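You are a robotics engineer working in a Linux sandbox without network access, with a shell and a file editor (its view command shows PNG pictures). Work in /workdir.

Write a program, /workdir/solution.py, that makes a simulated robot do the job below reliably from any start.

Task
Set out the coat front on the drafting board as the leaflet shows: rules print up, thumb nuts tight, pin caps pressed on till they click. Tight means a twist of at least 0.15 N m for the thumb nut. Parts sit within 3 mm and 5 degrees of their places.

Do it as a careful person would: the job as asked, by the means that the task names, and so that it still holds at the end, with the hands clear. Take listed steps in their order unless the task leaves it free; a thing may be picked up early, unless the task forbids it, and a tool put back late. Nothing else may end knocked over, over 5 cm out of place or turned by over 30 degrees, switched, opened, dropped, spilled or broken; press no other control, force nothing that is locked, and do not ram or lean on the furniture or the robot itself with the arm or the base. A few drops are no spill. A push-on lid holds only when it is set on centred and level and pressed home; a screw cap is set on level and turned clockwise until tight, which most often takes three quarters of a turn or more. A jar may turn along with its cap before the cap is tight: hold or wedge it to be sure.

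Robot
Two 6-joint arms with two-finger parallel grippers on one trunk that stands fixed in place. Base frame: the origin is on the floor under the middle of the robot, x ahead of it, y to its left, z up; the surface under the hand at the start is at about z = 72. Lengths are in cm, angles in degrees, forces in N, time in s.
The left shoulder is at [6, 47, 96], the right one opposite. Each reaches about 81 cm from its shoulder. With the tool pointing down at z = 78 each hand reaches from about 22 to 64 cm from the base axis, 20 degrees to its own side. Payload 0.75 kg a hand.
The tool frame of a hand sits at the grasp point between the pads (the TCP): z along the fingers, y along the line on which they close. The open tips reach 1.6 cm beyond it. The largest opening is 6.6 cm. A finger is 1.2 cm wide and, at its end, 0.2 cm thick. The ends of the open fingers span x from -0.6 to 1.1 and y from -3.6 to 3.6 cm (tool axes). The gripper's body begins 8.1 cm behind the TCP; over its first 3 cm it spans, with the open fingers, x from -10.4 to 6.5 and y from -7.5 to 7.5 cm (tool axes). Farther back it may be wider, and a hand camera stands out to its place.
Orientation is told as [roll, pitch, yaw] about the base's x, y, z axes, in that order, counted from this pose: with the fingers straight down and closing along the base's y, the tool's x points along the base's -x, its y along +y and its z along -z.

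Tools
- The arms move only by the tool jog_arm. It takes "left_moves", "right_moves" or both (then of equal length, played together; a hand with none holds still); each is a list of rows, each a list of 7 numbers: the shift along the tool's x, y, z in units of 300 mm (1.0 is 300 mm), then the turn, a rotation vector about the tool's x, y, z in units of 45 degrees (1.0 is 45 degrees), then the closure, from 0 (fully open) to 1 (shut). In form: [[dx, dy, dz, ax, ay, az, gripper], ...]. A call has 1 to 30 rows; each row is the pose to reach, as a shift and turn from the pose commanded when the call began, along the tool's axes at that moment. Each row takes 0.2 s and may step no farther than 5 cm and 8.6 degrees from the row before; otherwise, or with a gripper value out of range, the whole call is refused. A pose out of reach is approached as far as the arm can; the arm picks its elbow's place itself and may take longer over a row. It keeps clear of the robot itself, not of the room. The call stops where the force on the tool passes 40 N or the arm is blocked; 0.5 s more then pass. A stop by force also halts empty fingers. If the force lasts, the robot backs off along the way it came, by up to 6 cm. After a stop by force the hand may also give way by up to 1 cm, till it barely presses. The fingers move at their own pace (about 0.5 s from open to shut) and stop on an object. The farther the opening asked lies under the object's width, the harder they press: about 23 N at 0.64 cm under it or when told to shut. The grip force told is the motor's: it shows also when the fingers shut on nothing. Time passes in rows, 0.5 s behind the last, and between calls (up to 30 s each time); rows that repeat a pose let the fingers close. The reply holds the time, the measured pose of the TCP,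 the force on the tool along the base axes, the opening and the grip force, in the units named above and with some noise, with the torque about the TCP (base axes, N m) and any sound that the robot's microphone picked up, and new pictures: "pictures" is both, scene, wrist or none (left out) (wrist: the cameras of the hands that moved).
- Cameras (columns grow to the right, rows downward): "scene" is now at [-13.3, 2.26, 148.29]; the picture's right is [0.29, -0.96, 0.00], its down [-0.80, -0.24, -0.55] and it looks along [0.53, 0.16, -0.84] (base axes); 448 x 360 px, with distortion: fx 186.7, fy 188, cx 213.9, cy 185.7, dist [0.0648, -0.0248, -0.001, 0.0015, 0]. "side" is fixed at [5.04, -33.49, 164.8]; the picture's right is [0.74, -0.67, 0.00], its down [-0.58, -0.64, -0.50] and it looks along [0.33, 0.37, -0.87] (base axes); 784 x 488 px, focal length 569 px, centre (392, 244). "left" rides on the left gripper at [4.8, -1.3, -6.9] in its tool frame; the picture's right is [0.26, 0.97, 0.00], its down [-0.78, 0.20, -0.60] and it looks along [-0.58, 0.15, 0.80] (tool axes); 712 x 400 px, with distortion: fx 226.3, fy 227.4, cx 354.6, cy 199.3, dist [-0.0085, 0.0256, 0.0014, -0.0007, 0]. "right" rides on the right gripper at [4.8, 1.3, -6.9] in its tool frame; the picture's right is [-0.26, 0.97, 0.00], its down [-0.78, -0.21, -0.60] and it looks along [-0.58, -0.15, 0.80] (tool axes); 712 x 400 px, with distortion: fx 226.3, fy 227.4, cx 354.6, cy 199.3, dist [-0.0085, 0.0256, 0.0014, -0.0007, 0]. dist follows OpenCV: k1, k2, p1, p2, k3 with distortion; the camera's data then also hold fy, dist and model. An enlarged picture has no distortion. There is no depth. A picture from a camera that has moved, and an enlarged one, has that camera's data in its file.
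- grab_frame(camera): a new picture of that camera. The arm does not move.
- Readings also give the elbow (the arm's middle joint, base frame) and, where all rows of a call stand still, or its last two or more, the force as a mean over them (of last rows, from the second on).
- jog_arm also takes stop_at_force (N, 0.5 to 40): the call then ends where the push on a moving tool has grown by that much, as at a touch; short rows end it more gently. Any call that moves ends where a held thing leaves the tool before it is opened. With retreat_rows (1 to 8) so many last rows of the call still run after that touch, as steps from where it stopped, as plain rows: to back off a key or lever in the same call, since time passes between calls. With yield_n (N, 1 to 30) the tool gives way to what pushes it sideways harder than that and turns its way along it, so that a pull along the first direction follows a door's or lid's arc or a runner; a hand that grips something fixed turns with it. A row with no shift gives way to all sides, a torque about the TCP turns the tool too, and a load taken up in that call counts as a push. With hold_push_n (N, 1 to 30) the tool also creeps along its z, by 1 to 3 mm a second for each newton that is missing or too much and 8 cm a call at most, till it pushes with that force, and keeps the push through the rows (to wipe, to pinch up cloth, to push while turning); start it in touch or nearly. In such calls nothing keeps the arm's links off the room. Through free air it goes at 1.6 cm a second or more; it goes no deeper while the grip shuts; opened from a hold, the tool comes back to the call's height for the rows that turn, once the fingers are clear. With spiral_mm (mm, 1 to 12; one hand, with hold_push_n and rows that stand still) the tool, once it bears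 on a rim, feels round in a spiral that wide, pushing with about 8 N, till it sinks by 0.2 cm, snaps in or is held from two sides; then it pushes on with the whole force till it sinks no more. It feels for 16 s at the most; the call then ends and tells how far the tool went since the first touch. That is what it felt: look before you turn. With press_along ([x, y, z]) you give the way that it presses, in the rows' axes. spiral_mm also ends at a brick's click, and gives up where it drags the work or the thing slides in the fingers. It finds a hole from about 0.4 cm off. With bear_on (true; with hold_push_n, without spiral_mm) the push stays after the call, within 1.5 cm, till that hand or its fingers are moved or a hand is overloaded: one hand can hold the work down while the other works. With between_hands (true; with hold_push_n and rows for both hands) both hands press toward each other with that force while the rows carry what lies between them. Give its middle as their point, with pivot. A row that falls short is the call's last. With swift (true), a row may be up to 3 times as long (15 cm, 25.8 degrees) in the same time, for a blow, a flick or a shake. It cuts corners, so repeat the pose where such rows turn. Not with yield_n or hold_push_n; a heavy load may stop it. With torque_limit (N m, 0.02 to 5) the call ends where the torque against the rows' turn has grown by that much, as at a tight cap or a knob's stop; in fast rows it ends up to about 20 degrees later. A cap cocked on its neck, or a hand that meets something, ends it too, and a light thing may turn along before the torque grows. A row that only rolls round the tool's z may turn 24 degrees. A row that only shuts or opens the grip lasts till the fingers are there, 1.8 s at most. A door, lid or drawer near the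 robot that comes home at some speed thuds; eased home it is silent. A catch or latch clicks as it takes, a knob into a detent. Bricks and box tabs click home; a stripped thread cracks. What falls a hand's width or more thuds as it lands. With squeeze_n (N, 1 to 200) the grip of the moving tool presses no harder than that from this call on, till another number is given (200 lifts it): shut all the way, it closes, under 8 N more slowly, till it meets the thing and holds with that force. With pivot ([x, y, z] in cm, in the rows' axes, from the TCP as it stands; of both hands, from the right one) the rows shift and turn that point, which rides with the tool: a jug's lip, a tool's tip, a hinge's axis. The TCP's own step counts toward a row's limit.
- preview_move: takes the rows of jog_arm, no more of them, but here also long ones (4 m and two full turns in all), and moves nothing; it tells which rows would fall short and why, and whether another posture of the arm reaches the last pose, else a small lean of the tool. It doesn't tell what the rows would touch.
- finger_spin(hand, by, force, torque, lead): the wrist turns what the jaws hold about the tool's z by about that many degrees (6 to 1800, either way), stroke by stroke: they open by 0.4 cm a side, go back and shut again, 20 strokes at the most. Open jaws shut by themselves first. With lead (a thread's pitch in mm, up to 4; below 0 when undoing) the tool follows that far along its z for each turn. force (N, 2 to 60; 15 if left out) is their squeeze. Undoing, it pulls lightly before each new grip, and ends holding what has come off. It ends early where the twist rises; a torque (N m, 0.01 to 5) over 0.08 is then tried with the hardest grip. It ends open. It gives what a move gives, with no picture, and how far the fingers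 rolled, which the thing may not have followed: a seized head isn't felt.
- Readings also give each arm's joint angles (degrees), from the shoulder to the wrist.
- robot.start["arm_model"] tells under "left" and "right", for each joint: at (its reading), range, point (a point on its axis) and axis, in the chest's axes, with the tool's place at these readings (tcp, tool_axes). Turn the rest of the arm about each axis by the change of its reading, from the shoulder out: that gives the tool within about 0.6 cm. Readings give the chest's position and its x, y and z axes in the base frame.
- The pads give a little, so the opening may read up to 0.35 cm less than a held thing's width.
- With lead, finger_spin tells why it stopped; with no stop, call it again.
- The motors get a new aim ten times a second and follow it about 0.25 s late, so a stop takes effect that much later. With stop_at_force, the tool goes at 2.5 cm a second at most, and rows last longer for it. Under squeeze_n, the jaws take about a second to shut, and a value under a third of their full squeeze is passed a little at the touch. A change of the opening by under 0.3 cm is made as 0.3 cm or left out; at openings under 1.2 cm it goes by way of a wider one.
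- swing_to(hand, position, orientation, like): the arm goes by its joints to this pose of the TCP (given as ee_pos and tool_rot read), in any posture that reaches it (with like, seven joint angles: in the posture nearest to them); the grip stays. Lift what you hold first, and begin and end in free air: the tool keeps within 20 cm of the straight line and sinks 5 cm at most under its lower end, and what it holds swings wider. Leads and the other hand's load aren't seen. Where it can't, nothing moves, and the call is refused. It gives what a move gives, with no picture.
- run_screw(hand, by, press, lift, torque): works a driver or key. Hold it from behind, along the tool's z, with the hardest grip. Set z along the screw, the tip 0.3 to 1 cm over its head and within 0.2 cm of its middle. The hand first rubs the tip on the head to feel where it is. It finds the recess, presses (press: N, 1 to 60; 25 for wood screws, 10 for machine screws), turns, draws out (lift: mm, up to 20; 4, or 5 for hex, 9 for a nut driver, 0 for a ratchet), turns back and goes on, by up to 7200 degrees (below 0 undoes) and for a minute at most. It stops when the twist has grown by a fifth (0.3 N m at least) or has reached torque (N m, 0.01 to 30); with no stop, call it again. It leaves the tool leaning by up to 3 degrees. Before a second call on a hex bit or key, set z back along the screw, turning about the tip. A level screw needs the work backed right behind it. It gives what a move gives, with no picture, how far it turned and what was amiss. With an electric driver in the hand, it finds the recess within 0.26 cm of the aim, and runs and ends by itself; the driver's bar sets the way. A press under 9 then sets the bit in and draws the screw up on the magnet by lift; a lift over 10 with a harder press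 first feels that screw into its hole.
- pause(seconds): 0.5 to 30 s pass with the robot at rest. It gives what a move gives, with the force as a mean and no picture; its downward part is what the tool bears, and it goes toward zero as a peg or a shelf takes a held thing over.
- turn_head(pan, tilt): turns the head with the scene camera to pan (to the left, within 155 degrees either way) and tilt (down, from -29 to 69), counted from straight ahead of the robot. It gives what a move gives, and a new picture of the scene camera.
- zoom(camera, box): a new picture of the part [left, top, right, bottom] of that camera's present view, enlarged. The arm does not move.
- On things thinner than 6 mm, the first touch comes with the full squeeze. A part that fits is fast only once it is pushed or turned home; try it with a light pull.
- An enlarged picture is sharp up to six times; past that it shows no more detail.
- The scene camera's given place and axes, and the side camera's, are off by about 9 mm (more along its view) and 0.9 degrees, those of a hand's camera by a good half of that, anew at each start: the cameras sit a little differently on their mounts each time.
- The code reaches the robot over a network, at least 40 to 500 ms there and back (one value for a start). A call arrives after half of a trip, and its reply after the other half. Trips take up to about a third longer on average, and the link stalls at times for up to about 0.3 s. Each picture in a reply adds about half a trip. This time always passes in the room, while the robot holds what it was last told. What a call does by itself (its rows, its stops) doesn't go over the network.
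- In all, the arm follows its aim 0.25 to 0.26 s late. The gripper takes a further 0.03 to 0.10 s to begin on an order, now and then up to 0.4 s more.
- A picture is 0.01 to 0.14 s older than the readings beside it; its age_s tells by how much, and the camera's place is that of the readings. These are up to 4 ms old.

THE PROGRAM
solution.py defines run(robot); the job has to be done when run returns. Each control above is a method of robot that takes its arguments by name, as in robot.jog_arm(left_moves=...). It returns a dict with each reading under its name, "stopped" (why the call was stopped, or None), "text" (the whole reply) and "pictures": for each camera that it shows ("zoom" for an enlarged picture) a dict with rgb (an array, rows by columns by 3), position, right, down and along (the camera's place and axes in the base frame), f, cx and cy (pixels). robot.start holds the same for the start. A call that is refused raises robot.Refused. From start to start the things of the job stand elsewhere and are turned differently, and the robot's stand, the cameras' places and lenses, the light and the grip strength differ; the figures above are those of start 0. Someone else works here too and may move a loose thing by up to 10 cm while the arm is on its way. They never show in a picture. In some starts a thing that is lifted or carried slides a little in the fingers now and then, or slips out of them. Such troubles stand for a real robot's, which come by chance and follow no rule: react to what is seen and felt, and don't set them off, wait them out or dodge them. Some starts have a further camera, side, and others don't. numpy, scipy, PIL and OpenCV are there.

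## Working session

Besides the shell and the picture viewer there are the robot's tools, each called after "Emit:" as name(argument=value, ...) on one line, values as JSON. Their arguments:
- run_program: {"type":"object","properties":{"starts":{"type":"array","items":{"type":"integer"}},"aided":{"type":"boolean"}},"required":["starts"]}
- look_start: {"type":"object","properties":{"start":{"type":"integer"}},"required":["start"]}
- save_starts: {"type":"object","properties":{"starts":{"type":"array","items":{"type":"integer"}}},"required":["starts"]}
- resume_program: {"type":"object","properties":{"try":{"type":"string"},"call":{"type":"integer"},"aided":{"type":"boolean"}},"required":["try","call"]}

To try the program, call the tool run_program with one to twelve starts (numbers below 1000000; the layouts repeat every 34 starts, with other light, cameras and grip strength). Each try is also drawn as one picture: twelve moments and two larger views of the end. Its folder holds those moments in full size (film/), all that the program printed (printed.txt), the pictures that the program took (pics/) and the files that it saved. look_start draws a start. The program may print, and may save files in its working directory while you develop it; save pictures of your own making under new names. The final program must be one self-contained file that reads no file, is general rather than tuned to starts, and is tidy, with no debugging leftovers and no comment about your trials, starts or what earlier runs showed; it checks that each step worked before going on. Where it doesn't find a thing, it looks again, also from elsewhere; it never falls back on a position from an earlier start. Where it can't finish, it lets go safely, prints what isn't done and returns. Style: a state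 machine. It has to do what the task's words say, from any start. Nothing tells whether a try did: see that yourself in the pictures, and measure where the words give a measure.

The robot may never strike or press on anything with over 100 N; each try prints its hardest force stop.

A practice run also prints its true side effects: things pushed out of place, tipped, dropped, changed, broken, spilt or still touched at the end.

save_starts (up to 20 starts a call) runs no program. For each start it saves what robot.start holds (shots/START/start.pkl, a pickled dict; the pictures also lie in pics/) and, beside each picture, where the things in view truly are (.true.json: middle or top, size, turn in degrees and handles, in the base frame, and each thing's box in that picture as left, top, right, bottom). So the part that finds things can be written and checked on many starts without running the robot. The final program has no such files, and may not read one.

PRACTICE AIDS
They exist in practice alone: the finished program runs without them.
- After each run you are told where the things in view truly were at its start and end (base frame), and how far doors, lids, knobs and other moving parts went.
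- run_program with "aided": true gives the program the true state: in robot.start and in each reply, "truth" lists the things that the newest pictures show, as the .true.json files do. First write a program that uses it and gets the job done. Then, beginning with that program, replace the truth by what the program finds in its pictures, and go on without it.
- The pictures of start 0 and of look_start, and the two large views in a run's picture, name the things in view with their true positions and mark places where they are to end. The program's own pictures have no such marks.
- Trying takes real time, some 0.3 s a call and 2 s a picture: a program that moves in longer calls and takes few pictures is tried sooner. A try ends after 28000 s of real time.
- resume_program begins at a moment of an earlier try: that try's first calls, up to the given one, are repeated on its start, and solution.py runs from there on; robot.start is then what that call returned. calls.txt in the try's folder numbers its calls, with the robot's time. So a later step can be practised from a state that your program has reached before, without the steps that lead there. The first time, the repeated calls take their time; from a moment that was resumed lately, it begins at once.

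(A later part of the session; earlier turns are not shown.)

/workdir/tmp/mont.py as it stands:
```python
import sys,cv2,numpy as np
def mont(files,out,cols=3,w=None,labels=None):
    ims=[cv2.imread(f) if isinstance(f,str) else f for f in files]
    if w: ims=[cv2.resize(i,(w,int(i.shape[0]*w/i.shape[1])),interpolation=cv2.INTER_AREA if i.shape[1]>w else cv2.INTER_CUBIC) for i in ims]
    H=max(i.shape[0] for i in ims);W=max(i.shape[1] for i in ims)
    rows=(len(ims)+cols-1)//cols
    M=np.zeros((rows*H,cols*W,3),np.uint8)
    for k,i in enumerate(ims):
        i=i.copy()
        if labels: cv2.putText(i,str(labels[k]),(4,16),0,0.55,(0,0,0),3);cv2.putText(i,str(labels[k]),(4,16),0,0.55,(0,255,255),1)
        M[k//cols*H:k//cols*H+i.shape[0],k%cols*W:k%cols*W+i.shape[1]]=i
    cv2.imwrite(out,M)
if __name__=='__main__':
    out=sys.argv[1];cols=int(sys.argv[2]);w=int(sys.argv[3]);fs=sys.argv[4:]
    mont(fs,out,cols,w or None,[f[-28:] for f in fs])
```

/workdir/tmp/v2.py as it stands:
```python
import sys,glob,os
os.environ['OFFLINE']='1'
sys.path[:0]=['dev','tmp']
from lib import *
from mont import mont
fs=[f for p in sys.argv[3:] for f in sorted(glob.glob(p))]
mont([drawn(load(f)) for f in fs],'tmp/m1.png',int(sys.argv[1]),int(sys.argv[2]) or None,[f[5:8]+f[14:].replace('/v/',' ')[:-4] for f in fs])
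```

```bash
cd /workdir && wc -l src/*.py && cat src/80_job.py
```

```text
   184 src/10_geometry.py
   135 src/20_view.py
   122 src/30_board.py
   311 src/40_arm.py
    76 src/45_setup.py
   337 src/50_parts.py
   121 src/60_scene.py
   148 src/70_plan.py
   692 src/80_job.py
    88 src/debug.py
  2214 total


# ----------------------------------------------------------------------------
# The two hands at work: getting about, finding parts, and fitting them
# ----------------------------------------------------------------------------

SURE = 0.68  # the quality of a fit from which on a part counts as found
TRAY_TOP = 74.5  # nothing on a tray but its parts stands higher
PITCH = 0.1 / (2 * np.pi)  # how far a nut sinks for each radian
TWIST = 0.18  # N m at which a nut counts as tight


class Hands:
    """One arm works at a time, the other waits out of the way."""

    def __init__(self, robot, board):
        self.board = board
        self.arms = [Arm(robot, name, board) for name in ('left', 'right')]
        self.arm = None
        self.random = np.random.default_rng(0)

    @property
    def clicked(self):
        return any(arm.clicked for arm in self.arms)

    def listen_anew(self):
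        for arm in self.arms:
            arm.clicked = False

    def rest_pose(self, arm):
        return pose(tool_down(0), (30, 50 * arm.side, 100))

    def park(self):
        if self.arm:
            self.travel(self.arm, self.rest_pose(self.arm))
            self.arm.swing(self.arm.told)
        self.arm = None

    def travel(self, arm, goal, **options):
        """Takes a hand up, across and down to a pose, no higher than it has to go."""
        if arm is not self.arm:
            self.park()
            self.arm = arm
            arm.wait()
        terrain, points = Terrain(self.board, without=arm.load), [finger_points(arm.opening, PLAY), BODY]
        if arm.load:
            points.append(apply(inv(arm.hold), arm.load.shape.hull))
        path = np.array([arm.calibration.modelled(q) for q in [arm.q] + arm.route(arm.q, arm.calibration.joints(goal), 1.5)])
        level = (path[:, 2, 3] + 1.2 - terrain.gap(terrain.unknown, carry(path, np.vstack(points)))).max()
        arm.move(*[raised(T, level - T[2, 3]) for T in (arm.tool, goal) if T[2, 3] < level - 0.3], goal, **options)

    def view_of(self, point, distance, lengthwise=None, slant=0.0):
        """A look at a point from about slant off the vertical, with the picture's long side along the heading
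        lengthwise; None if it is out of reach. No two looks are quite alike."""
        yaw, tilt = grid(np.arange(0, 360, 15), np.arange(-30, 51, 10)).T * DEG
        R, whim = tool_down(yaw, tilt), self.random.uniform(0, 0.4, len(yaw))

        def candidates(arm):
            sight = R @ [-0.3, 0.08 * arm.side, 0.95]
            cost = whim + 4 * (np.arccos(-sight[:, 2]) - slant) ** 2 + (0 if lengthwise is None else 4 * np.cos(yaw - lengthwise) ** 2)
            T = poses(R, point - R @ arm.mount[:3, 3] - distance * sight)
            return T, cost + 0.15 * np.abs(arm.calibration.postures(T)[0][:, 5] - arm.q[5])

        arm, T = easiest(self.arms, Terrain(self.board), candidates, finger_points(FULL_OPENING), self.arm)
        if arm is None:
            return None
        if arm.closure and arm is self.arm:
            arm.move(raised(arm.tool, 2.5))
        arm.set_opening(FULL_OPENING)
        self.travel(arm, T, dwell=1, pictures='wrist')
        return arm.look()

    def study(self, shape, T):
        """A look at a part from where its pose shows best."""
        if isinstance(shape, Plate):
            return self.view_of(shape.middle_of(T), 17.5, heading(T[:2, 0]))
        return self.view_of(shape.middle_of(T), 14, slant=25 * DEG)

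    def examine(self, view, shape, fit):
        """A round part's fit made sure of in an enlarged picture, in whichever attitude suits it best."""
        middle = shape.middle_of(fit.T)
        close = self.arm.enlarge(view, middle, 2.4)
        fits = [shape.fit(close, T, shape.doubt(T, 0.3, 0.8, 3), (14, 7, 4, 2)) for T in (fit.T, shape.flipped(fit.T))]
        if max(fits).merit < 0.85 or abs(fit.T[2, 2]) < 0.95:
            fits += shape.attitudes(close, middle, (18, 9, 4, 2), 0.5)
        best = max(fits, key=shape.support)
        log(keep(close, 'examine', best), shape.name, 'examine %.2f -> %.2f' % (fit.merit, best.merit), middle, 'lean %.0f' % (np.arccos(np.clip(best.T[2, 2], -1, 1)) / DEG))  #D
        return best

    def scan(self, view, point, shapes):
        """Adds the parts that a view shows around a point to the known things."""
        ground = BOARD_Z + 0.3 if self.board.under(point) else TABLE_Z + 0.8
        for shape in shapes:
            for fit in shape.detect(view, np.r_[point[:2], ground + 0.7 * isinstance(shape, Plate)], 20):
                if fit.merit >= 0.4 and fit.in_sight >= 0.6:
                    self.consider(view, shape, fit)

    def consider(self, view, shape, fit):
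        """Takes a fit for a new thing, or for a better sight of a doubtful one, unless a known thing explains it."""
        things, middle = self.board.things, shape.middle_of(fit.T)
        near = [thing for thing in things if thing.covers(middle, 0.7)]
        doubtful = [thing for thing in near if thing.shape is shape and not thing.place and thing.quality < SURE]
        if any(thing.shape is shape or fit.merit < 0.8 for thing in near if thing not in doubtful):
            return
        if isinstance(shape, Round):
            fit = self.examine(view, shape, fit)
        quality = fit.merit * min(1.0, fit.in_sight + 0.15)
        log('  scan', shape.name, '%.2f %.2f' % (fit.merit, fit.in_sight), shape.middle_of(fit.T))  #D
        if quality > max([0.55] + [thing.quality for thing in doubtful]):
            things[:] = [thing for thing in things if thing not in doubtful] + [Thing(shape, at_rest(shape, fit.T), quality)]
            if quality >= SURE:
                self.board.found_at.append(apply(fit.T, shape.hull))

    def refit(self, view, shape, T, prior, reaches=(8, 4, 2), either_way=False):
        """The pose of a part near T; that of a round one from an enlarged picture, and if asked, either way up."""
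        fit = shape.best_fit(view, T, prior, 8, reaches)
        if isinstance(shape, Round) and fit.merit > 0.15:
            view = self.arm.enlarge(view, shape.middle_of(fit.T), shape.height / 2 + 1.0 + 0.4 * either_way)
            moved = view.tool @ inv(self.arm.tool)
            fit = max(shape.fit(view, moved @ start, prior, reaches, moved @ T) for start, reaches in ((fit.T, (10, 5, 3, 2)), (T, (24, 12, 6, 3, 2))))
            if either_way:
                other = shape.flipped(fit.T)
                fit = max(fit, shape.fit(view, other, shape.doubt(other, 0.3, 0.3, 3), (10, 5, 3, 2)), key=shape.support)
            fit.T = inv(moved) @ fit.T
        log(keep(view, 'refit', fit), shape.name, 'refit %.2f %.2f' % (fit.merit, fit.in_sight), tw(twist_between(T, fit.T)))  #D
        return fit

    def check_hold(self):
        """Finds how the part sits in the fingers, between which it can only slide and swivel; False if it isn't seen."""
        arm, shape = self.arm, self.arm.load.shape
        view = arm.look()
        T = arm.held
        lever = twists_about(apply(view.tool, [PAD, 0, TIP - 0.3]), view.tool[:3, :3], T[:3, 3])
        spread = lever @ np.diag([0.3, 0.12, 0.25, 1.2 * DEG, 4 * DEG, 1.2 * DEG]) ** 2 @ lever.T
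        if isinstance(shape, Round):
            spread[3:, 3:] += np.outer(T[:3, 2], T[:3, 2]) * (12 * DEG) ** 2
        fit = self.refit(view, shape, T, np.linalg.inv(spread))
        log('   board', view.board_fit.seen, view.board_fit.agreeing, tw(twist_between(self.board.T, view.board_fit.T)))  #D
        if fit.merit > 0.4:
            arm.hold = inv(fit.T) @ view.tool
        return fit.merit > 0.4

    def lower(self, target, heights, free_above):
        """Takes the held part down through heights above target, keeping it in line, until it is held up."""
        arm, bias = self.arm, np.zeros(6)
        for height in heights:
            goal = raised(target, height)
            free = height > free_above
            for attempt in range(10 if free else 2):
                arm.move(nudged(goal, bias) @ arm.hold, pace=1.0, touching=not free)
                miss = apply(arm.held, arm.load.shape.holes) - apply(goal, arm.load.shape.holes)
                off, lag = np.linalg.norm(miss[:, :2], axis=1).max(), (arm.tool[2, 3] - (goal @ arm.hold)[2, 3])
                log('    z %.2f' % height, miss.mean(0) * 10, 'off %.2f' % (off * 10), arm.force, arm.reply.get('heard') or '')  #D
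                if (off < 0.06 + 0.007 * attempt and abs(lag) < 0.15) if free else (off < 0.13 or lag > 0.3):
                    break
                if not free:
                    bias = np.clip(bias + 0.5 * twist_between(arm.held, goal) * [1, 1, 0, 0, 0, 1], -0.3, 0.3)
            if not free and lag > 0.42:
                break
        arm.move(raised(nudged(target, bias) @ arm.hold, arm.tool[2, 3] - (target @ arm.hold)[2, 3] - 0.1), pace=1.0, touching=True, pictures='wrist')

    def loosen(self):
        thing, self.arm.load = self.arm.load, None
        if not thing.place:
            thing.T = self.arm.held
        self.arm.grip(thing.shape.width + PLAY)

    def withdraw(self):
        self.arm.move(raised(self.arm.tool, 2.5), pace=2.0, touching=True)

    def put_down(self, target):
        self.lower(target, [0.4, 0.1, -0.15], 0.3)
        self.loosen()
        self.withdraw()

    def reach_down(self, grasp):
        """Lowers the open fingers around a part by small steps; gives how far above grasp they have come to rest."""
        arm, tip = self.arm, apply(grasp, [PAD, 0, TIP])
        aim = 0.5 if self.board.under(tip) else max(0.5, TRAY_TOP - tip[2])
        arm.move(raised(grasp, aim), pace=1.5)
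        arm.settle(raised(grasp, aim), 0.12, 1.0, 4)
        miss, bias = arm.tool[:3, 3] - grasp[:3, 3], np.zeros(3)
        for _ in range(int(aim / 0.3) + 5):
            aim = max(aim - 0.33, 0) if aim > 0 else aim - 0.12 * (miss[2] > 0.1)
            arm.move(shifted(raised(grasp, aim), bias), pace=1.0, touching=True)
            before, miss = miss[2], arm.tool[:3, 3] - grasp[:3, 3]
            bias = np.clip(bias - 0.4 * miss * [1, 1, 0], -0.2, 0.2)
            log('    r %.2f' % aim, miss * 10, arm.force)  #D
            if miss[2] - aim > 0.45 and before - miss[2] < 0.08:
                break
            if aim <= 0 and miss[2] < 0.12 and np.linalg.norm(miss[:2]) < 0.16:
                break
        if miss[2] - aim > 0.25:
            arm.move(raised(arm.tool, 0.05), pace=1.0, touching=True)
        log('  down', tw(twist_between(grasp, arm.tool)), arm.force)  #D
        return arm.tool[2, 3] - grasp[2, 3]

    def take(self, thing, grasp):
        """Shuts the fingers, which stand around a thing at the pose grasp; False if they don't find it."""
        arm = self.arm
        arm.grip(0)
        log('  shut', tw(twist_between(grasp, arm.tool)), arm.force, arm.opening, arm.reply[arm.name + '_grasp_force'])  #D
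        if abs(arm.opening - thing.shape.width + 0.15) < 0.3:
            arm.load, arm.hold = thing, inv(thing.T) @ grasp
        else:
            arm.grip(thing.shape.width + PLAY)
        return arm.load is not None

    def draw_board(self, way):
        """Draws the board over the table by short steps, easing its weight a little, and finds it anew."""
        board, length = self.board, np.linalg.norm(way)
        arm, grasp = pin_grip(self.arms, board, way)
        if arm is None:
            return
        arm.set_opening(PIN_WIDTH + PLAY)
        self.travel(arm, raised(board.T @ grasp, 3.5), dwell=1, pictures='wrist')
        arm.look()
        log('slide', arm.name, way, grasp[:3, 3], 'tilt', lean(grasp))  #D
        grasp = board.T @ grasp
        arm.settle(raised(grasp, 1.6), 0.15, 1.0, 3)
        if self.reach_down(grasp) < 0.4:
            board.adrift, moved = True, np.zeros(3)
            try:
                arm.grip(0)
                log('  slide grip', arm.opening, arm.force)  #D
                for pull in np.arange(0.5, length + 3, 0.4):
                    arm.move(shifted(grasp, pull * way / length + 0.6 * UP), pace=1.0, touching=True)
                    moved = (arm.tool[:3, 3] - grasp[:3, 3]) * [1, 1, 0]
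                    log('  slid %.1f' % pull, arm.tool[:3, 3] - grasp[:3, 3], arm.opening, arm.force)  #D
                    if np.linalg.norm(moved) > length:
                        break
                arm.move(arm.tool, pace=1.0, touching=True)
            finally:
                board.move_to(shifted(board.T, moved))
                arm.grip(PIN_WIDTH + PLAY)
        self.withdraw()
        self.view_of(board.T[:3, 3], 20)

    def turn_about(self, axis, hold, start, end, **options):
        """Swings the hand about the z of axis from one angle to another, sinking as a nut's thread does."""
        angles = np.linspace(start, end, int(abs(end - start) / (7.3 * DEG)) + 2)[1:]
        self.arm.follow([self.arm.calibration.joints(axis @ flat(0, 0, angle * PITCH, angle) @ hold) for angle in angles], **options)

    def stroke(self, nut, hold, sweep):
        """Turns the held nut clockwise and lets go of it. Gives the angle turned, and what speaks for a tight nut:
        1 if it has withstood the twist, and half of that if it has thrown the fingers off."""
        arm, refusal = self.arm, 0.0
        try:
            self.turn_about(nut, hold, 0, -sweep, touching=True, torque_limit=TWIST)
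        except Resistance:
            refusal = 1.0
        except Slip:
            refusal = 0.5
        arm.load = None
        angle = -wrap(heading((inv(nut) @ arm.tool @ inv(hold))[:2, 0]) + sweep / 2) + sweep / 2
        log('  stroke %.0f of %.0f' % (angle / DEG, sweep / DEG), refusal, (inv(nut) @ arm.tool @ inv(hold))[:3, 3] * 10, arm.force, arm.reply[arm.name + '_ft_torque'], arm.opening, arm.reply.get('heard') or '')  #D
        if arm.opening < NUT.width - 1.0:
            self.withdraw()
        arm.grip(NUT.width + PLAY)
        return angle, refusal

    def approach(self, move, height):
        """Brings the open fingers over a nut that is so high on its stud."""
        move.arm.set_opening(NUT.width + PLAY)
        self.travel(move.arm, raised(self.board.T @ move.target, height + 2) @ move.hold, dwell=1, pictures='wrist')
        move.arm.look()
        move.arm.settle(raised(self.board.T @ move.target, height + 2) @ move.hold, 0.15, 1.0, 2)

    def screw(self, nut, down_to):
        """Turns a nut on its stud stroke by stroke, watching it sink, till it is down to a height or goes no farther.
        Gives its height then, and whether it goes no farther."""
        place, (arm, _, hold, target, _, sweep) = nut.place, nut.place.move
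        height = lowest = nut.T[2, 3] - place.T[2, 3]
        unseen, due, idle, refusals, stuck, in_line = 0, 300 * DEG, 0, 0, False, arm.load is nut
< truncated lines 287-409 >
...in self.things if thing.quality >= SURE)
        return [shape for shape, count in lacking.items() if count > 0]

    def lookouts(self):
        """Points to look at, from how far, and along which heading: first where a part was lost, then all over."""
        x, y = self.board.T[:2, 3]
        first = [(x, y + step, 23, 0.0) for step in (25, 37, -25, -37, -49, 48)]
        closer = [(x + dx, y + dy, 19, None) for dx, dy in grid([-13, 0, 13], np.arange(-54, 55, 12))]
        if self.lost_at is None:
            return first + sorted(closer, key=lambda spot: abs(spot[1] - y + 36))
        around = [(*self.lost_at[:2], 20, lengthwise) for lengthwise in (0.0, np.pi / 2)]
        return around + sorted(first + closer, key=lambda spot: np.linalg.norm(self.lost_at[:2] - spot[:2]))

    def search(self):
        """Looks over the table till every part is found."""
        for x, y, distance, lengthwise in self.lookouts():
            if not self.missing():
                break
            point = np.array([x, y, BOARD_Z])
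            view = self.hands.view_of(point, distance, lengthwise)
            if view:
                log(keep(view, 'search'), 'search', point, [shape.name for shape in self.missing()])  #D
                self.hands.scan(view, point, self.missing())
        self.lost_at = None
        if self.loose(self.place.shape):
            return State.CHOOSE
        self.setbacks[self.place] += PATIENCE // 2
        return self.setback(State.SEARCH)

    def lose(self, thing):
        self.things.remove(thing)
        self.lost_at = thing.middle

    def draw_closer(self):
        """Draws a board that stands too far off a little way toward the robot."""
        board = self.board.T
        axis, left = board[:3, np.abs(board[0, :2]).argmax()], DRAW - np.linalg.norm(board[:3, 3] - self.home)
        self.draws = (self.draws - 1) * (left > 0.5)
        if not self.draws:
            return State.CHOOSE
        self.hands.draw_board(-np.sign(axis[0]) * axis * left)
        return State.DRAW_CLOSER

    def choose(self):
        """Picks the next place and a part for it. All nuts are run down before any is tightened."""
        waiting = [place for place in self.places if not place.done]
        if self.draws:
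            return State.DRAW_CLOSER
        if not waiting:
            return State.FINISH
        place = min((place for place in waiting if place.shape is waiting[0].shape), key=lambda place: place.settled and place.shape is NUT)
        if place is not self.place:
            self.place, self.misses = place, []
            self.hands.listen_anew()
        self.thing = next((thing for thing in self.things if thing.place is place), None)
        if self.thing:
            return State.CHECK
        if not self.loose(place.shape) or (self.lost_at is not None and self.missing()):
            return State.SEARCH

        def reluctance(thing):
            stands_high = thing.middle[2] > BOARD_Z + 0.6
            return np.linalg.norm(thing.middle - place.T[:3, 3]) + 50 * (thing.quality < SURE) - 25 * stands_high

        self.thing, self.lost_at = min(self.loose(place.shape), key=reluctance), None
        return State.LOCATE if isinstance(place.shape, Plate) or self.thing.quality < 0.85 or place.move else State.PLAN

    def locate(self):
        """Takes a close look at the part, which may be at its place after all."""
        thing, shape = self.thing, self.thing.shape
        view = self.hands.study(shape, thing.T)
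        if not view:
            return State.PLAN
        fit = shape.best_fit(view, thing.T, shape.doubt(thing.T, 0.5, 0.7, 3), 8, (10, 5, 3, 2))
        if isinstance(shape, Round):
            fit = self.hands.examine(view, shape, fit)
        elif shape.straight:
            fit = shape.slid(view, fit)
        log(keep(view, 'locate', fit), shape.name, 'locate %.2f %.2f' % (fit.merit, fit.in_sight), fit.T[:3, 3], tw(twist_between(thing.T, fit.T)))  #D
        if fit.merit < 0.55:
            self.lose(thing)
            self.hands.scan(view, thing.middle, [shape])
            return self.setback(State.CHOOSE)
        thing.T, thing.quality = at_rest(shape, fit.T), 1.0
        if self.place.move and self.place.gap(fit.T) < self.place.highest:
            thing.place = self.place
            return self.fastening()
        return State.PLAN

    def plan(self):
        """Decides on the part's next move."""
        self.move = first_move(self.hands.arms, self.board, self.thing, self.place, self.misses)
        if self.move: log('plan', self.move.arm.name, 'final' if self.move.final else 'transfer', self.move.target[:3, 3], 'tilts', [lean(T @ self.move.hold) for T in (self.move.source, self.move.target)], 'hold', self.move.hold[:3, 3], 'sweep', round(self.move.sweep / DEG), np.array(first_move.note))  #D
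        if not self.move:
            self.setbacks[self.place] += PATIENCE // 4
            return self.setback(State.LOCATE)
        return State.PICK

    def pick(self):
        """Looks at the part once more from just above it, and takes it."""
        thing, shape, (arm, source, hold, *_) = self.thing, self.thing.shape, self.move
        grasp = source @ hold
        back = UP - grasp[:3, 2]
        arm.set_opening(shape.width + PLAY + 0.6)
        self.hands.travel(arm, shifted(grasp, 3.2 * back / np.linalg.norm(back)), dwell=1, pictures='wrist')
        prior = shape.doubt(thing.T, 0.35, 0.25, 2 if abs(thing.T[2, 2]) > 0.99 else 5)
        fit = self.hands.refit(arm.look(), shape, thing.T, prior, (12, 6, 3, 2), either_way=True)
        if fit.merit < 0.45:
            return self.missed(grasp, State.LOCATE)
        thing.T, marks = at_rest(shape, fit.T), np.vstack([shape.middle, shape.holes])
        if np.linalg.norm(apply(thing.T, marks) - apply(source, marks), axis=1).max() > 0.8:
            return self.setback(State.PLAN)
        source = spun(thing.T, source) if isinstance(shape, Round) else thing.T
        grasp, self.move = source @ hold, self.move._replace(source=source)
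        arm.set_opening(shape.width + PLAY)
        short = self.hands.reach_down(grasp)
        taken = short < shape.leeway and self.hands.take(thing, raised(grasp, short))
        self.hands.withdraw()
        return State.CARRY if taken else self.missed(grasp, State.LOCATE)

    def missed(self, grasp, state):
        self.misses.append(grasp)
        return self.setback(state)

    def target(self):
        """Where the held part is to go; a round one is turned so that the hand comes there as planned."""
        T = self.board.T @ self.move.target
        return spun(T, T @ self.move.hold @ inv(self.arm.hold)) if isinstance(self.thing.shape, Round) else T

    def turn_back(self):
        """Makes the place where the held part came from its target."""
        self.move = self.move._replace(target=inv(self.board.T) @ self.move.source, final=False)

    def carry(self):
        """Brings the part over its target, and sees how it sits in the fingers."""
        height = self.place.entry + 1.0 if self.move.final else 1.5
        self.hands.travel(self.arm, raised(self.target(), height) @ self.arm.hold, dwell=1, pictures='wrist')
        seen = self.hands.check_hold()
        if not self.move.final:
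            return State.SET_DOWN
        if seen:
            return State.INSERT
        self.turn_back()
        return self.missed(self.move.source @ self.move.hold, State.CARRY)

    def set_down(self):
        """Puts the part down where it can be taken with another hold."""
        target = self.target()
        self.hands.put_down(target)
        self.thing.T = target
        return self.setback(State.LOCATE if self.misses or abs(target[2, 2]) < 0.9 else State.PLAN)

    def insert(self):
        """Lowers the part onto its pins or into its hole, and lets go of it when it is seen to be there.
        Where the camera judges a rule worst, along its length, the aim is varied as long as no pin is caught."""
        arm, place, shape = self.arm, self.place, self.thing.shape
        away = -np.r_[arm.tool[:2, 0], 0] / np.linalg.norm(arm.tool[:2, 0])
        shifts = [0, 0, 0.35, -0.35, 0.65, 0] if isinstance(shape, Plate) else [0] * 6
        for attempt in range(6):
            arm.settle(raised(self.target(), place.entry + 0.35) @ arm.hold, 0.15, 0.7, 2)
            arm.wait(pictures='wrist')
            self.hands.check_hold()
            heights = np.r_[place.entry + 0.2, np.arange(place.entry - 0.1, -0.4, -0.3)]
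            self.hands.lower(shifted(self.target(), shifts[0] * away), heights, place.entry + 0.1)
            seen = self.hands.check_hold()
            miss = apply(arm.held, shape.holes) - apply(self.target(), shape.holes)
            off, heights = np.linalg.norm(miss[:, :2], axis=1).max(), miss[:, 2]
            log('  INSERT', shape.name, attempt, seen, 'shift', shifts[0], 'off %.2f height %.2f of %.2f' % (off, heights.max(), place.caught), miss[:, 2])  #D
            if (seen and off < place.margin and heights.max() < place.caught) or (shape is CAP and self.hands.clicked):
                return self.let_go()
            arm.move(raised(arm.tool, max(0.3, place.entry + 0.6 - heights.min())), pace=1.0, touching=True)
            if attempt and heights.max() > place.entry + 1.2:
                break
            shifts = shifts[int(heights.min() > place.caught):]
        self.turn_back()
        return self.missed(self.move.source @ self.move.hold, State.CARRY)

    def let_go(self):
        """The part has reached its place; a nut stays in the fingers to be screwed on."""
        place, thing = self.place, self.thing
        thing.place, place.move, place.presses = place, self.move, 0
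        if thing.shape is NUT:
            thing.T = self.arm.held
            return State.RUN_DOWN
        thing.T = self.board.T @ self.move.target
        self.hands.loosen()
        self.hands.withdraw()
        return State.PRESS if thing.shape is CAP else State.CHECK

    def fastening(self):
        """The state that follows when the part is at its place."""
        place = self.place
        if place.shape is NUT:
            return State.TIGHTEN if place.settled else State.RUN_DOWN
        place.done = place.settled = place.shape is not CAP
        return State.CHOOSE if place.done else State.PRESS

    def check(self):
        """Looks whether the part, which the hand has left, is at its place; a rule that hangs high is pressed down."""
        place, thing, shape = self.place, self.thing, self.thing.shape
        threaded = shape is NUT and thing.T[2, 3] < place.T[2, 3] + 0.5
        view = None if threaded else self.hands.study(shape, thing.T)
        if not view:
            return self.fastening()
        fit = self.hands.refit(view, shape, thing.T, shape.doubt(thing.T, 0.15, 0.3, 1.5), either_way=True)
        gap, self.seen_at = place.gap(fit.T) if fit.merit > (0.35 if isinstance(shape, Plate) else 0.5) else np.inf, fit.T
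        log('CHECK', shape.name, '%.2f' % fit.merit, ((apply(fit.T, shape.holes) - apply(thing.T, shape.holes)) * 10).ravel())  #D
        if isinstance(shape, Plate) and 0.2 < gap < np.inf and place.presses < 3:
            return State.PRESS
        if gap < place.highest or place.settled:
            return self.fastening()
        thing.place = None
        return self.setback(State.LOCATE)

    def doubt_rules(self):
        """Has the rules on the board checked once more."""
        for place in self.places:
            place.done &= not isinstance(place.shape, Plate)

    def run_down(self):
        """Screws the nut on till it nearly touches the rule."""
        height, stuck = self.hands.screw(self.thing, 0.15)
        if height > 0.15 and not stuck:
            return self.setback(State.CHECK)
        if height > 0.5:
            self.thing.place, self.move = None, self.place.move._replace(source=self.thing.T)
            return self.setback(State.PICK)
        if height > 0.15:
            self.doubt_rules()
        self.place.settled = True
        return State.CHOOSE

    def tighten(self):
        """Turns the nut on till it withstands the twist."""
        height, stuck = self.hands.screw(self.thing, -np.inf)
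        self.place.done = stuck and height < 0.35
        return State.CHOOSE if self.place.done else self.setback(State.TIGHTEN)

    def press(self):
        """Presses a cap on till it clicks, or a rule lightly down beside its highest hole."""
        place, thing, shape = self.place, self.thing, self.thing.shape
        if shape is CAP:
            if not self.hands.clicked:
                self.hands.press(thing, apply(place.T, np.array([UP * (CAP.height + 0.1)])), (10, 6, 4, 4, 3, 3, 3, 3, 3, 3))
            place.done = self.hands.clicked
            return State.CHOOSE if place.done else self.setback(State.CHECK)
        place.presses += 1
        hole = shape.holes[apply(self.seen_at, shape.holes)[:, 2].argmax()]
        points = np.c_[shape.spine, np.full(len(shape.spine), shape.height)]
        self.hands.press(thing, apply(self.seen_at, points[np.argsort(np.linalg.norm(points - hole, axis=1))[:4]]), (4, 4, 3))
        return State.CHECK

    def recover(self):
        """After a mishap: lets go of a part that is stuck or gone, backs off, and takes up the work again."""
        arm, thing = self.arm, self.thing
        if not self.places:
            return State.PREPARE
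        if self.move:
            self.misses.append(self.move.source @ self.move.hold)
        if arm.load and (thing.place or self.mishaps_in_a_row > 1 or arm.opening < thing.shape.width - 1.0
                         or np.linalg.norm(arm.held[:3, 3] - self.move.source[:3, 3]) < 1.5):
            self.hands.loosen()
            if not thing.place:
                self.lose(thing)
                if self.board.under(thing.middle, 5):
                    self.doubt_rules()
        arm.move(raised(arm.tool, 4), pace=2.0, touching=True)
        arm.swing(arm.told)
        return State.CARRY if arm.load else State.CHOOSE

    def finish(self):
        """Puts back what is still in the hand, and takes the hands clear."""
        arm = self.arm
        if arm and arm.load and not self.thing.place and self.mishaps_in_a_row < 2:
            self.turn_back()
            self.hands.travel(arm, raised(self.target(), 1.5) @ arm.hold)
            self.hands.put_down(self.target())
        if arm and arm.load:
            self.hands.loosen()
        self.hands.park()
        return State.REPORT

    def report(self):
        undone = Counter(place.shape.name for place in self.places if not place.done)
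        if not self.places:
            print('Nothing is done: the drafting board could not be made out.')
        elif undone:
            print('Not done:', ', '.join(f'{count} x {name}' for name, count in undone.items()))
        else:
            print('The coat front is set out.')
        return State.END


def run(robot):
    return debug_run(robot)  #D
    Job(robot).run()
```

```bash
cd /workdir && python3 tmp/v2.py 2 700 'runs/038_start34/v/*'; ls runs/038_start34/v/
```

```text
0001_side.pkl
0002_sidez.pkl
0003_side.pkl
0004_sidez.pkl
0005_side.pkl
0006_sidez.pkl
```

```bash
cd /workdir && sed -n 283,412p src/80_job.py
```

```text
            reach = 50 * DEG if refusals else max(height, 0) / PITCH + 60 * DEG
            angle, refusal = self.stroke(raised(T, -0.15 * (height > 0.5)), hold, min(sweep, reach))
            refusals, unseen = refusals + refusal, unseen + angle
            nut.T, height = T @ flat(0, 0, -angle * PITCH, -angle), max(height - angle * PITCH, 0)
            if refusal or unseen > due or height <= down_to:
                fit = self.refit(arm.look(), NUT, nut.T, NUT.doubt(nut.T, 0.15, 0.3, 1.5))
                if fit.merit > 0.5:
                    height = fit.T[2, 3] - place.T[2, 3]
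                lowest, idle, refusals = (height, 0, refusals * bool(refusal)) if height < lowest - 0.03 else (lowest, idle + unseen, refusals)
                unseen, due = 0, np.clip((height - max(down_to, 0)) / PITCH, 120 * DEG, (300 if idle else 900) * DEG)
                log('  sunk to %.2f mm, idle %.0f, merit %.2f' % (height * 10, idle / DEG, fit.merit), refusals)  #D
            stuck = refusals >= 1.5 or idle > 3 * np.pi
            if stuck or height <= down_to:
                break
            in_line = np.linalg.norm((inv(T) @ arm.tool @ inv(hold))[:3, 3]) < 0.6
            if in_line:
                self.turn_about(raised(self.board.T @ target, height + angle * PITCH), hold, -angle, 0)
        nut.T = raised(self.board.T @ target, height)
        self.withdraw()
        arm.swing(arm.told)
        return height, stuck

    def press(self, thing, points, forces):
        """Presses with the shut fingers on the handiest of some points of a part; the forces add up, till it clicks."""
        k, yaw, tilt = grid(np.arange(len(points)), np.arange(0, 360, 10) * DEG, np.arange(-30, 56, 5) * DEG).T
        R, whim = tool_down(yaw, tilt), self.random.uniform(0, 0.2, len(yaw))
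        corners = np.c_[PAD + FINGER[-1, 1] * np.clip(tilt / (8 * DEG), -1, 1), 0 * tilt, TIP + 0 * tilt]
        T = poses(R, points[k.astype(int)] - np.einsum('nij,nj->ni', R, corners))
        arm, T = easiest(self.arms, Terrain(self.board, without=thing), lambda arm: (T, whim + 0.3 * k), finger_points(0),
                         self.arm, shoulder_limit=67.5)
        if arm is None:
            return
        arm.set_opening(0)
        self.travel(arm, raised(T, 1.0), dwell=1, pictures='wrist')
        arm.look()
        arm.settle(raised(T, 0.4), 0.1, 1.0)
        arm.move(raised(T, -0.1), pace=1.0, touching=True)
        resting = arm.command
        log('  press', arm.name, 'tilt', lean(T), tw(twist_between(T, arm.tool)), arm.force)  #D
        for newtons in forces:
            arm.push_down(apply(T, [PAD, 0, TIP]), newtons)
            log('   push', newtons, tw(twist_between(T, arm.tool)), arm.force, arm.clicked)  #D
            if (thing.shape is CAP and self.clicked) or np.linalg.norm(arm.force) > 35 or arm.tool[2, 3] < T[2, 3] - 0.9:
                break
        arm.play([(arm.command + resting) / 2, resting])
        arm.move(raised(arm.tool, 2.0), pace=1.5, touching=True)


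# ----------------------------------------------------------------------------
# The job as a state machine: each state does one step, checks it, and names the next state
# ----------------------------------------------------------------------------

State = Enum('State', 'PREPARE CHOOSE SEARCH DRAW_CLOSER LOCATE PLAN PICK CARRY SET_DOWN INSERT CHECK RUN_DOWN TIGHTEN '
                      'PRESS RECOVER FINISH REPORT END')
FULL_STRETCH = 72.0  # up to here from a shoulder a hand can still work among the parts on the board
DRAW = 3.9  # how far the board is drawn closer if it stands beyond that
PATIENCE = 16  # setbacks at one place before giving up


class Job:
    def __init__(self, robot):
        self.robot, self.things = robot, []
        self.board = Board(self.things)
        self.hands = Hands(robot, self.board)
        self.places, self.place, self.thing, self.move = [], None, None, None
        self.misses, self.lost_at, self.seen_at = [], None, None
        self.setbacks, self.mishaps_in_a_row = Counter(), 0
        self.home, self.draws = None, 0
        self.state = State.PREPARE

    @property
    def arm(self):
        return self.hands.arm

    def run(self):
        while self.state is not State.END:
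            trace_state(self)  #D
            try:
                self.state, self.mishaps_in_a_row = getattr(self, self.state.name.lower())(), 0
            except Exception:
                log('!! MISHAP', traceback.format_exc().splitlines()[-1]); isinstance(sys.exc_info()[1], Mishap) or log('!! CRASH', traceback.format_exc())  #D
                self.mishaps_in_a_row += 1
                if self.state is not State.FINISH:
                    self.state = self.setback(State.RECOVER)
                elif self.mishaps_in_a_row > 3:
                    self.state = State.REPORT

    def setback(self, state):
        """Counts a setback and goes on with state, unless there have been too many."""
        log('!! SETBACK in', self.state.name, self.place and self.place.shape.name, '->', state.name)  #D
        self.setbacks[self.place] += 1
        return state if self.setbacks[self.place] < PATIENCE else State.FINISH

    def prepare(self):
        """Finds the board, and calibrates both arms against it."""
        for arm in self.hands.arms:
            arm.swing(self.hands.rest_pose(arm))
        if self.board.T is None and not find_board(self.robot, self.board):
            return State.FINISH
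        for arm in self.hands.arms:
            calibrated = calibrate(arm)
            arm.move(raised(arm.tool, 8), self.hands.rest_pose(arm))
            if not calibrated:
                return self.setback(State.PREPARE)
        self.places, self.home = leaflet(self.board, self.hands.arms), self.board.T[:3, 3]
        self.place = self.places[0]
        self.draws = 5 * any(stretch(self.hands.arms, place) > FULL_STRETCH for place in self.places)
        return State.SEARCH

    def loose(self, shape):
        return [thing for thing in self.things if thing.shape is shape and not thing.place]

    def missing(self):
        lacking = Counter(place.shape for place in self.places)
        lacking.subtract(thing.shape for thing in self.things if thing.quality >= SURE)
        return [shape for shape, count in lacking.items() if count > 0]

    def lookouts(self):
        """Points to look at, from how far, and along which heading: first where a part was lost, then all over."""
        x, y = self.board.T[:2, 3]
        first = [(x, y + step, 23, 0.0) for step in (25, 37, -25, -37, -49, 48)]
        closer = [(x + dx, y + dy, 19, None) for dx, dy in grid([-13, 0, 13], np.arange(-54, 55, 12))]
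        if self.lost_at is None:
            return first + sorted(closer, key=lambda spot: abs(spot[1] - y + 36))
        around = [(*self.lost_at[:2], 20, lengthwise) for lengthwise in (0.0, np.pi / 2)]
        return around + sorted(first + closer, key=lambda spot: np.linalg.norm(self.lost_at[:2] - spot[:2]))

    def search(self):
        """Looks over the table till every part is found."""
        for x, y, distance, lengthwise in self.lookouts():
```

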